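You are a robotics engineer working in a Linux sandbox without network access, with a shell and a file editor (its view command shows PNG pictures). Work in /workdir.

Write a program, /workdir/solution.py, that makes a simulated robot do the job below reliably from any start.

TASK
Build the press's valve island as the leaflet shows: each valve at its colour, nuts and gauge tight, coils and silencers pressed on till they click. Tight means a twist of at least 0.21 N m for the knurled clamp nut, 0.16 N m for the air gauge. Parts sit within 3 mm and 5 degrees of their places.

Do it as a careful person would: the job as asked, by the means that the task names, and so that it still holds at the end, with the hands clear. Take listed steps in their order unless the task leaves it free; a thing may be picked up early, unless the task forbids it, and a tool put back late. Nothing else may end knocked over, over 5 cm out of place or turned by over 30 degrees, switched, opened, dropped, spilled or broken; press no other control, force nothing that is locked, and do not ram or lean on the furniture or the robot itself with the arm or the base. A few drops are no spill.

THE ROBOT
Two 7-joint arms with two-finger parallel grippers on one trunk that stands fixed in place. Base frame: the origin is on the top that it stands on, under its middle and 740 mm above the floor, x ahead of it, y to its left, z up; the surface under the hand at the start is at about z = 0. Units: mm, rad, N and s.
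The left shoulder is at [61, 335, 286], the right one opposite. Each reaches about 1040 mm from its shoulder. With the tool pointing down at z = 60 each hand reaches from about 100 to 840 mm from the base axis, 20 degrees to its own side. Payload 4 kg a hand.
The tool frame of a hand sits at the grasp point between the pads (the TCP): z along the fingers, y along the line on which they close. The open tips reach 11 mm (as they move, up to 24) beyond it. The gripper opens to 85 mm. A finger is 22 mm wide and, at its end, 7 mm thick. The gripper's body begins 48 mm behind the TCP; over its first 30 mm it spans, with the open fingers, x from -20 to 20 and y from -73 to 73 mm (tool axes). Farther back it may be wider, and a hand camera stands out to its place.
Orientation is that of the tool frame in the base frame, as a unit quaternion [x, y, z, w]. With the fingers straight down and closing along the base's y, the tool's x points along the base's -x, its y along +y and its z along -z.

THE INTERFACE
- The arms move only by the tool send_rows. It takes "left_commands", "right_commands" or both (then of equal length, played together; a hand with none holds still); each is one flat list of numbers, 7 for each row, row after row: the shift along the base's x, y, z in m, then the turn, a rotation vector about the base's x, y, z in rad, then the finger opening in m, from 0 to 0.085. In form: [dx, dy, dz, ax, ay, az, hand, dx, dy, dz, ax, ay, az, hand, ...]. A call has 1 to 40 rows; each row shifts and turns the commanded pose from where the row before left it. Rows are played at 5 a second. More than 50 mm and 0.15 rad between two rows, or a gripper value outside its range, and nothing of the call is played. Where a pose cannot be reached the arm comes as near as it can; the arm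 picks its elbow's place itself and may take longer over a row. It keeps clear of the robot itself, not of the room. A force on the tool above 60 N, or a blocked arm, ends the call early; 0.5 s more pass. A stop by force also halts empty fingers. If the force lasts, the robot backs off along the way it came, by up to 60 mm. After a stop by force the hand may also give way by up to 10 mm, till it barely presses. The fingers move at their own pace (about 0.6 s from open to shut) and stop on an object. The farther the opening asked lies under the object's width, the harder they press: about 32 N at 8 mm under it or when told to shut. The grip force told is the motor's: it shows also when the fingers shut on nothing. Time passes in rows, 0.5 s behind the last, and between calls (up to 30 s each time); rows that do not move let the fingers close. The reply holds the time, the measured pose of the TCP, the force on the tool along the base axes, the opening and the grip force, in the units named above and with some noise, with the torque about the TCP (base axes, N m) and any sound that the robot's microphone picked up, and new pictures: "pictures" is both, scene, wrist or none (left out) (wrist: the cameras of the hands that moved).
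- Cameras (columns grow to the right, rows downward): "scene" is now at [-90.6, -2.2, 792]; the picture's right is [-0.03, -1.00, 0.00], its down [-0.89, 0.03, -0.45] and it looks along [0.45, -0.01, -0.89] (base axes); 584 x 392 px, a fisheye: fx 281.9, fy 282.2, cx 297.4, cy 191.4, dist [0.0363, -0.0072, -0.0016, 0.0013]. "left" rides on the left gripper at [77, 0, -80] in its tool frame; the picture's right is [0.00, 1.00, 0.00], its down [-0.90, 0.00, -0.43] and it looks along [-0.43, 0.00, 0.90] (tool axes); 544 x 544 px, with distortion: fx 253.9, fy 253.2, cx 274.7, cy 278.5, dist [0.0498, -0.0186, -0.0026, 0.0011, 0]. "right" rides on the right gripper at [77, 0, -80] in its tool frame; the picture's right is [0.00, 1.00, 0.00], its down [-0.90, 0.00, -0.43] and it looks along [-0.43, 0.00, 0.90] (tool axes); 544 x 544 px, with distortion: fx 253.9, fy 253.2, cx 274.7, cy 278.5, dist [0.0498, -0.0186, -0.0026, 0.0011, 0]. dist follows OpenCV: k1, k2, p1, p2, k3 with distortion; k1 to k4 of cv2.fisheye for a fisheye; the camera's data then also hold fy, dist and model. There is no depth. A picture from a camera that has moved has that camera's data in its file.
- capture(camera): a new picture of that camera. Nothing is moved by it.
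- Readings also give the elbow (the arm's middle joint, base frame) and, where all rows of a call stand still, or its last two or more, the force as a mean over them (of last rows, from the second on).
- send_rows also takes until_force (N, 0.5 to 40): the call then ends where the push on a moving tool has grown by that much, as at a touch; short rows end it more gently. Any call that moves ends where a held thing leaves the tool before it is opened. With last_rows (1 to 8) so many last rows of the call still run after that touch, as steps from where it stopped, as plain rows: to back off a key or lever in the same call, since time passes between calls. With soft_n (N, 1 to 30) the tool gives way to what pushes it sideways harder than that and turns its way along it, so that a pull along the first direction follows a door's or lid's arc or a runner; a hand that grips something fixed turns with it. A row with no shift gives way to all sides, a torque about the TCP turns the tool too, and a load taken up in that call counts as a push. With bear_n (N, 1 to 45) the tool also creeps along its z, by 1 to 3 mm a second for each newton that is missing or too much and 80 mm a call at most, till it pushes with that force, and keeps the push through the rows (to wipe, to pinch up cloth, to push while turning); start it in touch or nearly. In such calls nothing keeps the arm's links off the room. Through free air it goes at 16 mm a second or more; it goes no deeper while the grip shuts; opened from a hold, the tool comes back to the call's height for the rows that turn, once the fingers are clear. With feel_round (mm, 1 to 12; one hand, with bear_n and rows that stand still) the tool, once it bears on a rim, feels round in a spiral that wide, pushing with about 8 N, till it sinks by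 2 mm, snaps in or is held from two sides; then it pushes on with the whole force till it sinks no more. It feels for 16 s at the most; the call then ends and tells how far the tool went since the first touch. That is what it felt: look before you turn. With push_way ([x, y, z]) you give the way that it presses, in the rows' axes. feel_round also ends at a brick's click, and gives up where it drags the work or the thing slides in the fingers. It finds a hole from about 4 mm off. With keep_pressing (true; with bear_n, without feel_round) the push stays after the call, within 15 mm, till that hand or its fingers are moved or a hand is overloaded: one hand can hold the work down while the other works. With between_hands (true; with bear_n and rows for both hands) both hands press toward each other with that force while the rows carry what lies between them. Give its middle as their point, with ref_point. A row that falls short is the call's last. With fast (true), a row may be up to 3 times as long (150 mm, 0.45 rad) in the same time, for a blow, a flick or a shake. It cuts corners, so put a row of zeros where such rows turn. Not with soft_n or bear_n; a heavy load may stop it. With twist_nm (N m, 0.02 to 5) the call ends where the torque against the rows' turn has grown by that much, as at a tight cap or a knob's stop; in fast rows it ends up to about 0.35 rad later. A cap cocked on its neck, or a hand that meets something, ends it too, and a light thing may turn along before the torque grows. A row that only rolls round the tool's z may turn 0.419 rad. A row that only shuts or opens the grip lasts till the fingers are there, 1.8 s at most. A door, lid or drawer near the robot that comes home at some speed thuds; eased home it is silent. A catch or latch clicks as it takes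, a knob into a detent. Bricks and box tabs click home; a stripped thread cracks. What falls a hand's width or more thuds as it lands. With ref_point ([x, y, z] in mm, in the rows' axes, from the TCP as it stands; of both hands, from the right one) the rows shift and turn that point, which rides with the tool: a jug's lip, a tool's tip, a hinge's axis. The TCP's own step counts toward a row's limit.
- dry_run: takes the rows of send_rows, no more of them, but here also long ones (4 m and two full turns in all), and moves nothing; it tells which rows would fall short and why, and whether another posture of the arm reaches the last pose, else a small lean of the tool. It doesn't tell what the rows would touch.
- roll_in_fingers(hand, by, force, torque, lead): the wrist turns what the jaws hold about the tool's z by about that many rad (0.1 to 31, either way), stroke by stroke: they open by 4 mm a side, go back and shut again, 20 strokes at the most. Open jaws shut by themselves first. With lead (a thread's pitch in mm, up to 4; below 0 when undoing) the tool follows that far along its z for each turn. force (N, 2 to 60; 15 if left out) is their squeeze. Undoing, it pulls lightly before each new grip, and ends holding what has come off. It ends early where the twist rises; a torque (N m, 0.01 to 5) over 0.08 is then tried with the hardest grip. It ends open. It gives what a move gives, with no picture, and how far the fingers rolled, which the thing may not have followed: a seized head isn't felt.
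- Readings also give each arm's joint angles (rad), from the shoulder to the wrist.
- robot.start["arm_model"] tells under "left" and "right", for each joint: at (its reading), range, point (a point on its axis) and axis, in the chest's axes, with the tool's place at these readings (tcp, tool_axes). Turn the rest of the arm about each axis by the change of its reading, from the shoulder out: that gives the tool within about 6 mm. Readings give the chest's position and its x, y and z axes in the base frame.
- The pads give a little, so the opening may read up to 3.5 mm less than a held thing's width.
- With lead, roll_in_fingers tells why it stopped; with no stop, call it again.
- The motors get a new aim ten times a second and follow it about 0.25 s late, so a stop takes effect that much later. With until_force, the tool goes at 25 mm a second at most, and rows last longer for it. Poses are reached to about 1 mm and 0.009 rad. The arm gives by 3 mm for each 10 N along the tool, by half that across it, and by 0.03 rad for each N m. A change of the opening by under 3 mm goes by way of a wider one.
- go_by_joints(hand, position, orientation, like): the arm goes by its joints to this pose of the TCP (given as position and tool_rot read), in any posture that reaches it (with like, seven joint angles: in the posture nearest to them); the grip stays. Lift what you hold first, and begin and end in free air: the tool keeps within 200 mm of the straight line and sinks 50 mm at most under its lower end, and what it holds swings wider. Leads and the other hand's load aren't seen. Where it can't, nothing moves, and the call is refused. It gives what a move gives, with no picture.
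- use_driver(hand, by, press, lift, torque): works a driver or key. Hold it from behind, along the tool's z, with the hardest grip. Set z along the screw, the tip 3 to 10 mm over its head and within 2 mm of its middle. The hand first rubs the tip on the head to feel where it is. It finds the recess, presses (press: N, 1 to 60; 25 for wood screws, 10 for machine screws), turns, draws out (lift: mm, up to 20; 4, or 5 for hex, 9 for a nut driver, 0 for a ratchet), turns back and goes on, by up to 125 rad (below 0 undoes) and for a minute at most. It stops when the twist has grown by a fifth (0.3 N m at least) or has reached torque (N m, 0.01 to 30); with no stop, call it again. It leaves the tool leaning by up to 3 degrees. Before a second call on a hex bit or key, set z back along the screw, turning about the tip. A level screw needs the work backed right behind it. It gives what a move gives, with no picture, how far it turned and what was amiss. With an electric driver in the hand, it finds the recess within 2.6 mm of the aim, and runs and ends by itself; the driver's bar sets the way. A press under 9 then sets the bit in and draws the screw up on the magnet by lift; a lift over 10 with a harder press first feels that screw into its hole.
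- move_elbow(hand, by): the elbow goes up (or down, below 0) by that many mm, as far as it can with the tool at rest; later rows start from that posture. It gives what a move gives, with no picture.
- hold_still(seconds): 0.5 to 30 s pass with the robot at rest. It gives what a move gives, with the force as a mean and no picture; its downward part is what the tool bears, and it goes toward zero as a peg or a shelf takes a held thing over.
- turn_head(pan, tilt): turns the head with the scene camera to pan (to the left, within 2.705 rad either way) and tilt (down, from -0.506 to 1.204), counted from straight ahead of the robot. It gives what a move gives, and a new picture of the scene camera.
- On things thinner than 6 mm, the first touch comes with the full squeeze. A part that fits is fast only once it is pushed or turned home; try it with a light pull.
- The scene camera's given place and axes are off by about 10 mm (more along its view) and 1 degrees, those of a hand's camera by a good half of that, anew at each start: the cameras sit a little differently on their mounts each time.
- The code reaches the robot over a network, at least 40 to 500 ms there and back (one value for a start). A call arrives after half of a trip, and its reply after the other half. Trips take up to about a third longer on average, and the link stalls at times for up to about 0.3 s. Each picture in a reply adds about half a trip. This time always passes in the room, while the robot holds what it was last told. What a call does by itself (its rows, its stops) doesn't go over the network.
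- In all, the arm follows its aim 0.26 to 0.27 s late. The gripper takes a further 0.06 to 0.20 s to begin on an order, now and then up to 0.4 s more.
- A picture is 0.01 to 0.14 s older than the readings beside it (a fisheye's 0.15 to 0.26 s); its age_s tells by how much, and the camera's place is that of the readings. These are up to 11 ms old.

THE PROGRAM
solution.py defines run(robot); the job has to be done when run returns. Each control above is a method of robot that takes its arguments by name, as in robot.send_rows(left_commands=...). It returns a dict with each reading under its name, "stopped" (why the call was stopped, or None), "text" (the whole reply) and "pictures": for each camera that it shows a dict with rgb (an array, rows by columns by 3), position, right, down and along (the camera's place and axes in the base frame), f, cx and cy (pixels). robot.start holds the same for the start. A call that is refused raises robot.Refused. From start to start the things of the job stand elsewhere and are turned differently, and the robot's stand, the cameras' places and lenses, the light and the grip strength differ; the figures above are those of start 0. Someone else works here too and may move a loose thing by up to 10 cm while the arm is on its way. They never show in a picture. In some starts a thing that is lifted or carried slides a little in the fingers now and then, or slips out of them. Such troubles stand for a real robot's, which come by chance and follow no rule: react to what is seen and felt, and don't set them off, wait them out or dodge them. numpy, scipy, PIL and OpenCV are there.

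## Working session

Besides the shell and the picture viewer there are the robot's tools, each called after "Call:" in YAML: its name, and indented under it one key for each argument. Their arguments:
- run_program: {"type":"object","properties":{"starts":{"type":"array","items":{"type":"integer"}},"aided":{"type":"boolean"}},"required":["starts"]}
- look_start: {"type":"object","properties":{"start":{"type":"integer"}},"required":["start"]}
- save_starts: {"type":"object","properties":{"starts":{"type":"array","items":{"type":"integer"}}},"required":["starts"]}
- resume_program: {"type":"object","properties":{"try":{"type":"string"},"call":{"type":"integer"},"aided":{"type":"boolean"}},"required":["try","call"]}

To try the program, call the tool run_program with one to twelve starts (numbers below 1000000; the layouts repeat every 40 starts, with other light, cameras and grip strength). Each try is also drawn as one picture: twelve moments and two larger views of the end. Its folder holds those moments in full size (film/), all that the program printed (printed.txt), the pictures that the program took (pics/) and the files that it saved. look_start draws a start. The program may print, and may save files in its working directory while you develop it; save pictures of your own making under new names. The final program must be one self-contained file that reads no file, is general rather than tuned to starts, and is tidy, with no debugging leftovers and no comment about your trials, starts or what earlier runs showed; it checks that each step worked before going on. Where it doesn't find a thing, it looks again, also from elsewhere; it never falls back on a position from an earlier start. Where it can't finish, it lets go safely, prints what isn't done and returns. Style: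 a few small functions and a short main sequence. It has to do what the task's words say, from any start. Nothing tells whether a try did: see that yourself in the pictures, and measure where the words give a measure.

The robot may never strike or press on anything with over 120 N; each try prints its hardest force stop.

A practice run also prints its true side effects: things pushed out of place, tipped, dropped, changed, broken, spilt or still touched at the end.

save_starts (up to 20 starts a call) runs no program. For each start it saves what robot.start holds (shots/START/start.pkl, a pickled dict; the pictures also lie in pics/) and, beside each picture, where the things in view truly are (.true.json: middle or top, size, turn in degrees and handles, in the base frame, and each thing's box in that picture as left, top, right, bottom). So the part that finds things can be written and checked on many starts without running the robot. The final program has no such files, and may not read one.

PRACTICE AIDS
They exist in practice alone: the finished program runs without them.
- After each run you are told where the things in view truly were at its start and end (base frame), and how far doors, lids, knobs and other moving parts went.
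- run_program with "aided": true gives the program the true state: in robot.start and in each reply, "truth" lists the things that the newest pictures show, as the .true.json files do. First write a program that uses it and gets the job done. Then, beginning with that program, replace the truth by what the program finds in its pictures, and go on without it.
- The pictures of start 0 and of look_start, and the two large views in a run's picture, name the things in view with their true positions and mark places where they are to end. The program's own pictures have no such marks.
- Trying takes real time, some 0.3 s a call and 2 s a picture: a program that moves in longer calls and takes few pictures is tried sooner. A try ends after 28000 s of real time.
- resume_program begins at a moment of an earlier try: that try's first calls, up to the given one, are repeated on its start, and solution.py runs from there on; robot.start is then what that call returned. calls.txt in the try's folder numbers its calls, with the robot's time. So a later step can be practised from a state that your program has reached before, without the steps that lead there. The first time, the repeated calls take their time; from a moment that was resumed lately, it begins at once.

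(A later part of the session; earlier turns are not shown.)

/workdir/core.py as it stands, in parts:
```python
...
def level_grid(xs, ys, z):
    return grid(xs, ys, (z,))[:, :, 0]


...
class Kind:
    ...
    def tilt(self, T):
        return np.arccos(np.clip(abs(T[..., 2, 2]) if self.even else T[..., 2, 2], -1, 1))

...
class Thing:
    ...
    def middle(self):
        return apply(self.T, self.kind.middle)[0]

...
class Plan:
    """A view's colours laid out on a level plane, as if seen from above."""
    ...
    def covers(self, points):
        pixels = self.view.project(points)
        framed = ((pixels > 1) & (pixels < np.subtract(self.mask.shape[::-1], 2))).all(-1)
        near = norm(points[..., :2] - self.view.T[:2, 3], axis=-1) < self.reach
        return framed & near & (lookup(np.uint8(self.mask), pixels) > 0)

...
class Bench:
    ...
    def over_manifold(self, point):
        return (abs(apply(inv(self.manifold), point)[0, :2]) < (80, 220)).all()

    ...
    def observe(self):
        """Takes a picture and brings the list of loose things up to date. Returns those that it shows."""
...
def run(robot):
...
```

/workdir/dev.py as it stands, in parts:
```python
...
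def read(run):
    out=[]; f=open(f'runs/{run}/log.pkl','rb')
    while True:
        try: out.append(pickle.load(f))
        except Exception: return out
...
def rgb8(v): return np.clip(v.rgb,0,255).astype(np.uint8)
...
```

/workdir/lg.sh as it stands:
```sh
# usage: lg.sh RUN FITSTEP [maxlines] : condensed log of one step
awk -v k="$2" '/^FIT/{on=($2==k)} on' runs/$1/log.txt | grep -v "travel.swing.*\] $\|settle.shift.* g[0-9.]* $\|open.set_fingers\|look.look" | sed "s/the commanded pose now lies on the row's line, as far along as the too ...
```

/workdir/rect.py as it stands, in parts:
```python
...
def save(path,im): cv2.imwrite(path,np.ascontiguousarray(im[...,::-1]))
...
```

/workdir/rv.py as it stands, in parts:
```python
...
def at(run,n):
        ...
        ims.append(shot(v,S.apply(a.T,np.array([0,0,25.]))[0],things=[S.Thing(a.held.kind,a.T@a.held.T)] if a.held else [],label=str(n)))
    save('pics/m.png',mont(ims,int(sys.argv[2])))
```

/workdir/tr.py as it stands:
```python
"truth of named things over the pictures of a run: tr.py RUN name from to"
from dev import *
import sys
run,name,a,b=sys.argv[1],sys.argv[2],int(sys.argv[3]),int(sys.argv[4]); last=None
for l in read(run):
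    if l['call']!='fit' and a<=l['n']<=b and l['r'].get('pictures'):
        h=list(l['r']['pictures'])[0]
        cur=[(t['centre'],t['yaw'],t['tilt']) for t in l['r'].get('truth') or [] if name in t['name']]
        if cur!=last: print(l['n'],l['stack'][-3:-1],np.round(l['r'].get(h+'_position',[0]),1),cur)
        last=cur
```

```bash
cd /workdir && cat > t25.py <<'E'
"recognition over all observe pictures: t25.py PATTERN"
from rv import *
import glob,collections
from multiprocessing import Pool
def one(run):
    out=[]; cnt=collections.Counter(); rack=None; last=None
    L=[l for l in read(run) if l['call']!='fit' and l['r'].get('pictures') and 'observe' in l['stack']]
    for l in L:
        b,v=at(run,l['n'])
        key=(b.arm.T[:3,3]/20).round().tolist()
        if key==last or l['n']>MAXN: continue
        last=key
        b.loose=[]; b.rack=b.rack or rack; F=b.observe(); rack=b.rack; TR=[t for t in v.truth if t['name']!='leaflet']
        plan=S.Plan(v,v.free); hit=[]
        for t in F:
            m=min(TR,key=lambda u:np.linalg.norm(np.array(u['centre'])-t.middle)) if TR else None
            d=np.linalg.norm(m['centre']-t.middle) if m else 999
            tl=m and (min(m['tilt'],180-m['tilt']) if t.kind.even else m['tilt'])
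            ok=m and all(w in m['name'] for w in t.kind.name.split()) and d<10 and abs(np.degrees(t.kind.tilt(t.T))-tl)<30
            if ok: hit.append(m); cnt['ok']+=1
            elif len(v.truth)<16 or d<15: cnt['false']+=1; out.append('%s #%d FALSE %s %s t%.0f q%.2f near %s %.0f t%s dist %.0f'%(run[4:],l['n'],t.kind.name,t.middle.round(),np.degrees(t.kind.tilt(t.T)),t.quality,m and m['name'],d,m and m['tilt'],np.linalg.norm(t.middle-v.T[:3,3])))
        for m in TR:
            c=np.array(m['centre'],float); ring=c+S.level_grid((-30,0,30),(-30,0,30),0)
            if not any(m is h for h in hit) and c[2]<32 and not b.over_manifold(c) and plan.covers(ring).all() and any(k.name in m['name'] for k in S.PARTS):
                cnt['miss']+=1; out.append('%s #%d MISS %s %s t%d dist %.0f'%(run[4:],l['n'],m['name'],c,m['tilt'],np.linalg.norm(c-v.T[:3,3])))
    return out,cnt
MAXN=int(sys.argv[2]) if len(sys.argv)>2 else 9999
if __name__=='__main__':
  tot=collections.Counter()
  for out,c in Pool(2).imap(one,sorted(p.split('/')[1] for p in glob.glob('runs/'+sys.argv[1]))): tot+=c; print('\n'.join(out))
  print(tot)
E
time python3 t25.py '015*' 260
```

```text
start11 #46 FALSE silencer [ 297. -311.   24.] t180 q0.71 near air gauge 16 t90 dist 346
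start11 #212 MISS black clamp bar [466. 120.   5.] t0 dist 396
start11 #224 FALSE yellow valve [508. 267.  24.] t0 q0.80 near yellow valve 11 t0 dist 469
start11 #254 FALSE yellow valve [508. 266.  24.] t0 q0.80 near yellow valve 11 t0 dist 469
start11 #260 FALSE yellow valve [508. 266.  24.] t0 q0.83 near yellow valve 10 t0 dist 468
start12 #32 FALSE clamp bar [460. 248.   9.] t90 q0.82 near black clamp bar 16 t0 dist 470
start12 #90 FALSE coil [277. 258.  11.] t90 q0.59 near red valve 21 t0 dist 213
start12 #189 FALSE red valve [279. 237.  11.] t90 q0.86 near red valve 15 t0 dist 482
start2 #106 FALSE yellow valve [427.  70.  11.] t90 q0.77 near throttle plate 2 t90 dist 296
start2 #191 FALSE blue valve [345. 360.  24.] t0 q0.95 near None 999 tNone dist 216
start2 #209 FALSE yellow valve [398. 230.  24.] t0 q1.00 near None 999 tNone dist 251
start2 #209 FALSE red valve [432. 148.  24.] t0 q0.97 near None 999 tNone dist 211
start2 #233 FALSE clamp bar [295. 507.   5.] t0 q0.90 near None 999 tNone dist 230
start2 #233 FALSE green valve [367. 440.  24.] t0 q0.95 near None 999 tNone dist 211
start2 #254 FALSE yellow valve [397. 230.  24.] t0 q1.00 near None 999 tNone dist 211
start22 #44 FALSE air gauge [ 351. -344.   18.] t0 q0.95 near air gauge 14 t0 dist 427
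start22 #44 MISS white silencer [ 355. -270.   28.] t0 dist 376
start22 #173 FALSE coil [251. 431.  11.] t90 q0.70 near black clamp bar 103 t0 dist 302
start3 #39 FALSE clamp bar [544. 335.   9.] t90 q0.91 near black clamp bar 7 t0 dist 434
start3 #127 FALSE coil [299. 302.  11.] t90 q0.64 near blue valve 25 t0 dist 265
start8 #32 FALSE air gauge [ 55. -47.  20.] t90 q0.58 near black coil 201 t0 dist 392
start8 #40 FALSE coil [ 199. -487.   11.] t90 q0.62 near air gauge 14 t180 dist 442
start8 #40 MISS air gauge [ 210. -492.   18.] t180 dist 443
start8 #49 FALSE coil [ 221. -495.   11.] t90 q0.75 near air gauge 14 t180 dist 375
start8 #49 MISS air gauge [ 210. -492.   18.] t180 dist 374
start8 #51 FALSE coil [ 221. -496.   11.] t90 q0.66 near air gauge 14 t180 dist 364
start8 #51 MISS air gauge [ 210. -492.   18.] t180 dist 362
start8 #53 FALSE coil [ 225. -496.   16.] t0 q0.70 near air gauge 16 t180 dist 356
start8 #53 MISS air gauge [ 210. -492.   18.] t180 dist 360
start9 #37 FALSE yellow valve [62. 73. 11.] t90 q0.65 near throttle plate 5 t0 dist 366
start9 #41 FALSE silencer [ 281. -499.    8.] t90 q0.61 near white silencer 19 t0 dist 369
start9 #47 MISS white silencer [ 272. -499.   24.] t0 dist 393
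start9 #139 FALSE clamp nut [336. 141.  14.] t90 q0.89 near yellow valve 20 t0 dist 240
start9 #234 MISS white silencer [ 272. -499.   24.] t0 dist 386
start9 #238 FALSE throttle plate [372. 145.   6.] t0 q0.74 near yellow valve 27 t0 dist 445
Counter({'ok': 716, 'false': 27, 'miss': 8})
real	6m24.875s
user	10m59.182s
sys	0m3.810s
```

```bash
cd /workdir && sed -n '/^FIT 9/,$p' runs/015_start8/log.txt | head -28 | cut -c1-250; python3 tr.py 015_start8 bar 290 320; sed -n '/^FIT 9/,/^FIT 10/p' runs/015_start2/log.txt | tail -14 | cut -c1-250;  python3 tr.py 015_start2 bar 333 380
```

```text
FIT 9 clamp bar call 288 t 891
 plan clamp bar (355.3 439.6 0.1 y12 t0) q0.97 left w 18 (355.3 439.6 27.1 y12 t-0)
   #289 894s l open.set_fingers n3  (224.3 -150.9 147.5 y90 t-16) F[1, 0, 0] g28.1 
   #290 899s l travel.swing n0  (430.7 148.8 148.0 y51 t-8) F[-1, 0, 0] g28.1 q[0.4, 0.4, -0.0, 2.0, -0.1, 0.7, -1.2] 
   #291 904s l travel.swing n0  (355.0 439.3 149.6 y12 t-0) F[0, 0, -1] g28.1 q[-0.4, 0.3, -0.0, 2.2, 0.0, 0.7, 0.1] 
   #292 905s l look.look n2  (355.2 439.2 149.7 y12 t-0) F[-1, 0, 0] g28.1  PIC
 seen bar 354,439 t0 q0.94
 plan clamp bar (354.4 439.9 0.1 y12 t0) q0.94 left w 18 (354.4 439.9 27.1 y12 t-0)
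   #293 912s l settle.shift n25 until=5 (356.1 439.3 27.2 y12 t-0) F[0, 0, 0] g28.1 
   #294 913s l look.look n2  (356.1 439.5 27.2 y12 t-0) F[-1, 0, 0] g28.1  PIC
 exam pick (354.6 440.1 0.1 y12 t0) q0.80 moved [0.2, 0.1, 0.0]
   #295 914s l settle.shift n1 until=5 (355.0 440.3 27.0 y12 t-0) F[1, 0, 0] g28.1 
   #296 916s l grip.set_fingers n3  (355.0 440.3 27.0 y12 t-0) F[-1, 0, 0] g17.9 
   #297 918s l settle.shift n5  (352.6 438.6 151.8 y12 t-0) F[0, 0, -1] g17.9 
   #298 920s l travel.swing n0  (409.9 165.5 154.7 y-39 t-0) F[0, 0, 0] g17.9 q[0.4, 0.4, 0.0, 1.9, 0.0, 0.8, 0.2] 
   #299 923s l travel.swing n0  (210.8 -100.5 151.5 y-90 t-0) F[0, 1, -1] g17.9 q[1.2, 0.5, -0.0, 1.7, 0.0, 0.9, 0.3] 
   #300 924s l look.look n2  (211.1 -100.3 151.7 y-90 t-0) F[0, 0, -1] g17.9  PIC
 held (211.0 -99.8 124.7 y-90 t0) q0.85 in hand [-0.5, 0.2, 22.0]
   #301 927s l settle.shift n5 until=5 (212.0 -101.9 128.3 y-90 t-0) F[0, 0, -1] g17.9 
   #302 928s l settle.shift n1 until=5 (210.8 -101.1 127.7 y-90 t-0) F[0, 0, -1] g17.9 
   #303 932s l push_home.shift n18 until=4 (210.3 -100.9 103.9 y-90 t-0) F[0, 0, 0] g17.9 the commanded pose now lies on the row's line, as far along as the tool got
   #304 933s l look.look n2  (210.3 -100.8 104.0 y-90 t-0) F[1, -1, 1] g17.9  PIC
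 held (210.3 -100.7 76.3 y-90 t3) q0.86 in hand [0.3, 0.1, 22.7]
   #305 936s l open.set_fingers n3  (210.4 -100.7 104.0 y-90 t-0) F[1, 0, 0] g28.3 
   #306 936s l settle.shift n2  (210.2 -101.3 151.4 y-90 t-0) F[0, 0, 0] g28.3 
   #307 938s l look.look n2  (210.2 -101.2 150.8 y-90 t-0) F[0, 0, 0] g28.3  PIC
 onseat [-0.7, 0.1, 2.6]
TROUBLE Failed no hand can get there
292 ['observe', 'look'] [355.2 439.2 149.7] [([354.0, 441.0, 5.0], 12.0, 0)]
300 ['follow_held', 'look'] [ 211.1 -100.3  151.7] [([211.0, -100.0, 130.0], -90.0, 0)]
304 ['follow_held', 'look'] [ 210.3 -100.8  104. ] [([210.0, -100.0, 82.0], -90.0, 2)]
   #343 982s l travel.swing n0  (260.6 -0.2 152.4 y-90 t-0) F[0, 0, -1] g17.8 q[1.0, 0.4, -0.0, 1.9, 0.0, 0.8, 0.5] 
   #344 983s l look.look n2  (261.0 -0.3 152.7 y-90 t-0) F[0, 0, -1] g17.8  PIC
 held (261.1 0.4 125.2 y-90 t0) q0.87 in hand [-0.9, -0.1, 22.5]
   #345 986s l settle.shift n5 until=5 (260.4 0.2 128.0 y-90 t-0) F[0, 0, -2] g17.8 
   #346 986s l settle.shift n1 until=5 (260.7 -1.3 128.5 y-90 t-0) F[0, 0, -1] g17.8 
   #347 987s l settle.shift n1 until=5 (260.4 0.4 128.1 y-90 t-0) F[0, 0, 0] g17.8 
   #348 991s l push_home.shift n18 until=4 (260.5 -0.8 102.3 y-90 t-0) F[0, 0, -2] g17.8 
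   #349 992s l look.look n2  (260.4 -0.7 101.9 y-90 t-0) F[0, 0, 0] g17.8  PIC
 held (260.8 -0.0 74.4 y-90 t0) q0.83 in hand [-0.8, -0.3, 22.5]
   #350 994s l open.set_fingers n3  (260.4 -0.8 101.9 y-90 t-0) F[1, -1, 0] g27.8 
   #351 995s l settle.shift n2  (259.5 -0.1 151.0 y-90 t-1) F[1, 0, 0] g27.8 
   #352 996s l look.look n2  (259.4 -0.1 150.4 y-90 t-0) F[1, 0, -1] g27.8  PIC
 onseat [-0.2, -0.2, -1.4]
FIT 10 clamp nut call 352 t 996
333 ['find_on_seat', 'look'] [275.1 -48.5 147. ] []
337 ['observe', 'look'] [295.5 506.6 150. ] [([295.0, 506.0, 5.0], 86.0, 0)]
344 ['follow_held', 'look'] [261.   -0.3 152.7] [([261.0, 0.0, 130.0], -90.0, 0)]
349 ['follow_held', 'look'] [260.4  -0.7 101.9] [([260.0, 0.0, 79.0], -90.0, 0)]
357 ['pick', 'look'] [474.4 -84.5  28.2] []
362 ['follow_held', 'look'] [261.2 100.4 151.8] [([260.0, 0.0, 79.0], -90.0, 0)]
374 ['find_on_seat', 'look'] [260.2  98.2 150.1] [([184.0, 39.0, 29.0], -141.0, 12)]
```

```bash
cd /workdir && grep -h "push_home" runs/015_start*/log.txt | grep -v "settle" | sed "s/the commanded pose now lies on the row's line, as far along as the tool got/TOUCH/; s/; the commanded pose is now the measured one//" | grep -B1 "bear" | cut -c1-260 | head -70
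```

```text
   #73 261s l push_home.shift n10 until=4 (292.9 205.0 82.7 y-0 t-55) F[1, 0, 0] g39.6 TOUCH
   #74 279s l insert.push_home n3 bear_=8 feel_=3 (294.6 205.5 79.3 y-2 t-58) F[-6, -2, 8] g39.6 ['the left tool went since the first touch: [1.4, 0.6, -0.9]']
--
   #63 231s r push_home.shift n10 until=4 (274.1 105.0 88.4 y30 t-1) F[0, 0, 0] g39.8 TOUCH
   #64 241s r insert.push_home n3 bear_=8 feel_=3 (273.9 103.4 84.7 y30 t-1) F[-1, 0, 0] g39.8 gain, or is held from two sides['the right tool went since the first touch: [0.1, -1.4, 0.2]']
--
   #224 694s l push_home.shift n11 until=4 (275.1 24.1 88.4 y90 t-9) F[0, 0, 0] g55.8 TOUCH
   #225 700s l insert.push_home n3 bear_=8 feel_=3 (274.8 26.0 80.6 y90 t-9) F[0, -1, 1] g55.8 gain, or is held from two sides['the left tool went since the first touch: [-0.3, 1.8, -7.7]']
   #246 741s l push_home.shift n11 until=4 (274.7 -16.8 88.1 y90 t-10) F[1, 1, 0] g56.3 TOUCH
   #247 747s l insert.push_home n3 bear_=8 feel_=3 (275.5 -14.0 80.3 y90 t-9) F[0, 0, 1] g56.3 gain, or is held from two sides['the left tool went since the first touch: [0.7, 2.9, -7.8]']
   #266 794s l push_home.shift n11 until=4 (274.6 -55.9 88.9 y90 t-15) F[1, 0, 0] g56.3 TOUCH
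   #267 802s l insert.push_home n3 bear_=8 feel_=3 (276.4 -62.7 80.8 y90 t-17) F[0, 0, 0] g56.3 gain, or is held from two sides['the left tool went since the first touch: [1.8, -7.0, -8.3]']
   #276 814s l push_home.shift n11 until=4 (276.0 -56.4 89.2 y90 t-16) F[0, 1, 0] g56.3 TOUCH
   #277 821s l insert.push_home n3 bear_=8 feel_=3 (277.0 -62.8 80.7 y90 t-17) F[1, -1, 1] g56.3 gain, or is held from two sides['the left tool went since the first touch: [0.9, -6.5, -8.4]']
   #284 832s l push_home.shift n11 until=4 (274.4 -56.8 89.2 y90 t-15) F[0, 1, 0] g56.3 TOUCH
   #285 839s l insert.push_home n3 bear_=8 feel_=3 (274.6 -62.9 80.8 y90 t-17) F[0, 0, 2] g56.3 gain, or is held from two sides['the left tool went since the first touch: [0.3, -6.3, -8.4]']
   #291 850s l push_home.shift n11 until=4 (274.9 -56.1 89.2 y90 t-15) F[0, 1, 0] g56.3 TOUCH
   #292 861s l insert.push_home n3 bear_=8 feel_=3 (275.0 -62.7 80.6 y90 t-17) F[1, -1, 1] g56.3 gain, or is held from two sides['the left tool went since the first touch: [0.1, -6.8, -8.3]']
   #316 917s l push_home.shift n11 until=4 (274.4 -58.0 88.7 y90 t-13) F[-1, 1, 0] g56.4 TOUCH
   #317 925s l insert.push_home n3 bear_=8 feel_=3 (272.1 -65.3 80.6 y89 t-14) F[0, 0, 2] g56.4 gain, or is held from two sides['the left tool went since the first touch: [-2.3, -7.2, -8.2]']
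   #327 938s l push_home.shift n12 until=4 (275.2 -55.8 88.1 y90 t-13) F[-1, 0, -1] g55.9 TOUCH
   #328 949s l insert.push_home n3 bear_=8 feel_=3 (275.8 -52.2 80.3 y89 t-12) F[-1, 0, 1] g55.9 gain, or is held from two sides['the left tool went since the first touch: [0.4, 4.0, -7.9]']
--
   #85 391s r push_home.shift n19 until=4 (275.1 110.0 65.9 y-90 t-0) F[0, -2, 1] g56.0 TOUCH
   #86 398s r insert.push_home n3 bear_=8 feel_=3 (274.4 109.6 56.2 y-90 t-0) F[2, 0, 0] g56.0 gain, or is held from two sides['the right tool went since the first touch: [-0.4, -0.4, 0.1]']
--
   #139 553s l push_home.shift n20 until=4 (274.4 -13.5 79.8 y-90 t-15) F[1, 0, 1] g55.7 TOUCH
   #140 572s l insert.push_home n3 bear_=8 feel_=3 (274.5 -12.6 58.6 y-90 t-15) F[0, 2, 8] g55.7 ['the left tool went since the first touch: [0.1, 0.1, -0.2]']
   #165 627s l push_home.shift n11 until=4 (275.8 104.4 88.5 y-90 t-13) F[1, 0, -1] g56.0 TOUCH
   #166 631s l insert.push_home n3 bear_=8 feel_=3 (275.1 102.8 81.5 y-90 t-13) F[0, -1, 2] g56.0 gain, or is held from two sides['the left tool went since the first touch: [-0.6, -1.7, -7.3]']
   #190 678s l push_home.shift n10 until=4 (275.8 66.2 89.1 y-90 t-10) F[0, -1, 0] g55.9 TOUCH
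   #191 682s l insert.push_home n3 bear_=8 feel_=3 (274.5 64.1 80.9 y-90 t-10) F[0, 0, 1] g55.9 gain, or is held from two sides['the left tool went since the first touch: [-1.1, -1.1, -7.7]']
--
   #175 593s r push_home.shift n11 until=4 (274.2 53.0 91.9 y-90 t-20) F[0, -1, 0] g56.2 TOUCH
   #176 603s r insert.push_home n3 bear_=8 feel_=3 (273.9 60.5 82.9 y-90 t-22) F[0, 1, 1] g56.2 gain, or is held from two sides['the right tool went since the first touch: [-0.3, 7.5, -8.8]']
   #184 615s r push_home.shift n11 until=4 (275.2 53.7 91.3 y-90 t-20) F[-1, 1, 0] g56.2 TOUCH
   #185 632s r insert.push_home n3 bear_=8 feel_=3 (277.1 52.0 90.3 y-88 t-20) F[-1, -1, 9] g56.2 ['the right tool went since the first touch: [1.6, -1.5, -0.9]']
   #192 644s r push_home.shift n11 until=4 (274.6 53.4 90.7 y-90 t-20) F[1, 0, 0] g56.2 TOUCH
   #193 661s r insert.push_home n3 bear_=8 feel_=3 (276.6 52.6 90.3 y-89 t-20) F[0, -1, 7] g56.2 ['the right tool went since the first touch: [2.0, -1.1, -0.5]']
   #200 672s r push_home.shift n11 until=4 (274.8 53.8 90.6 y-91 t-19) F[1, -1, 0] g56.2 TOUCH
   #201 684s r insert.push_home n3 bear_=8 feel_=3 (274.6 48.8 82.3 y-90 t-19) F[0, 0, 1] g56.2 gain, or is held from two sides['the right tool went since the first touch: [-0.2, -4.9, -8.0]']
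--
   #200 682s l push_home.shift n11 until=4 (225.7 -45.7 89.0 y-90 t-18) F[-1, -1, 0] g56.0 TOUCH
   #201 693s l insert.push_home n3 bear_=8 feel_=3 (224.3 -49.9 80.9 y-90 t-17) F[0, -1, 1] g56.0 gain, or is held from two sides['the left tool went since the first touch: [-1.2, -4.0, -7.7]']
   #222 733s l push_home.shift n12 until=4 (224.6 -86.1 87.8 y-90 t-12) F[-1, -2, -1] g56.3 TOUCH
   #223 742s l insert.push_home n3 bear_=8 feel_=3 (225.8 -86.8 81.0 y-89 t-13) F[-2, -1, 0] g56.3 gain, or is held from two sides['the left tool went since the first touch: [1.5, 0.0, 0.3]']
--
   #282 880s l push_home.shift n11 until=4 (225.3 -158.2 90.2 y90 t-15) F[1, -1, 0] g56.1 TOUCH
   #283 885s l insert.push_home n3 bear_=8 feel_=3 (224.6 -154.1 81.2 y90 t-16) F[0, -2, 1] g56.1 gain, or is held from two sides['the left tool went since the first touch: [-0.8, 4.2, -8.9]']
--
   #152 581s r push_home.shift n19 until=4 (224.8 -217.8 64.3 y90 t-15) F[0, 3, 0] g56.0 TOUCH
   #153 599s r insert.push_home n3 bear_=8 feel_=3 (224.1 -217.7 57.8 y90 t-15) F[8, -4, 10] g56.0 ['the right tool went since the first touch: [-0.5, 0.1, -0.2]']
```

```bash
cd /workdir && cat > t23.py <<'E'
from rv import *
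ims=[]
for run,n in (('015_start8',300),('015_start8',304),('015_start8',307),('015_start2',349),('015_start2',352),('015_start2',362)):
    b,v=at(run,n); im=rgb8(v)[::-1,::-1].copy(); cv2.putText(im,run[4:]+' '+str(n),(4,16),0,.55,(255,255,0),2); ims.append(im)
save('pics/m.png',mont(ims,3))
E
python3 t23.py
```

```text
(no output)
```

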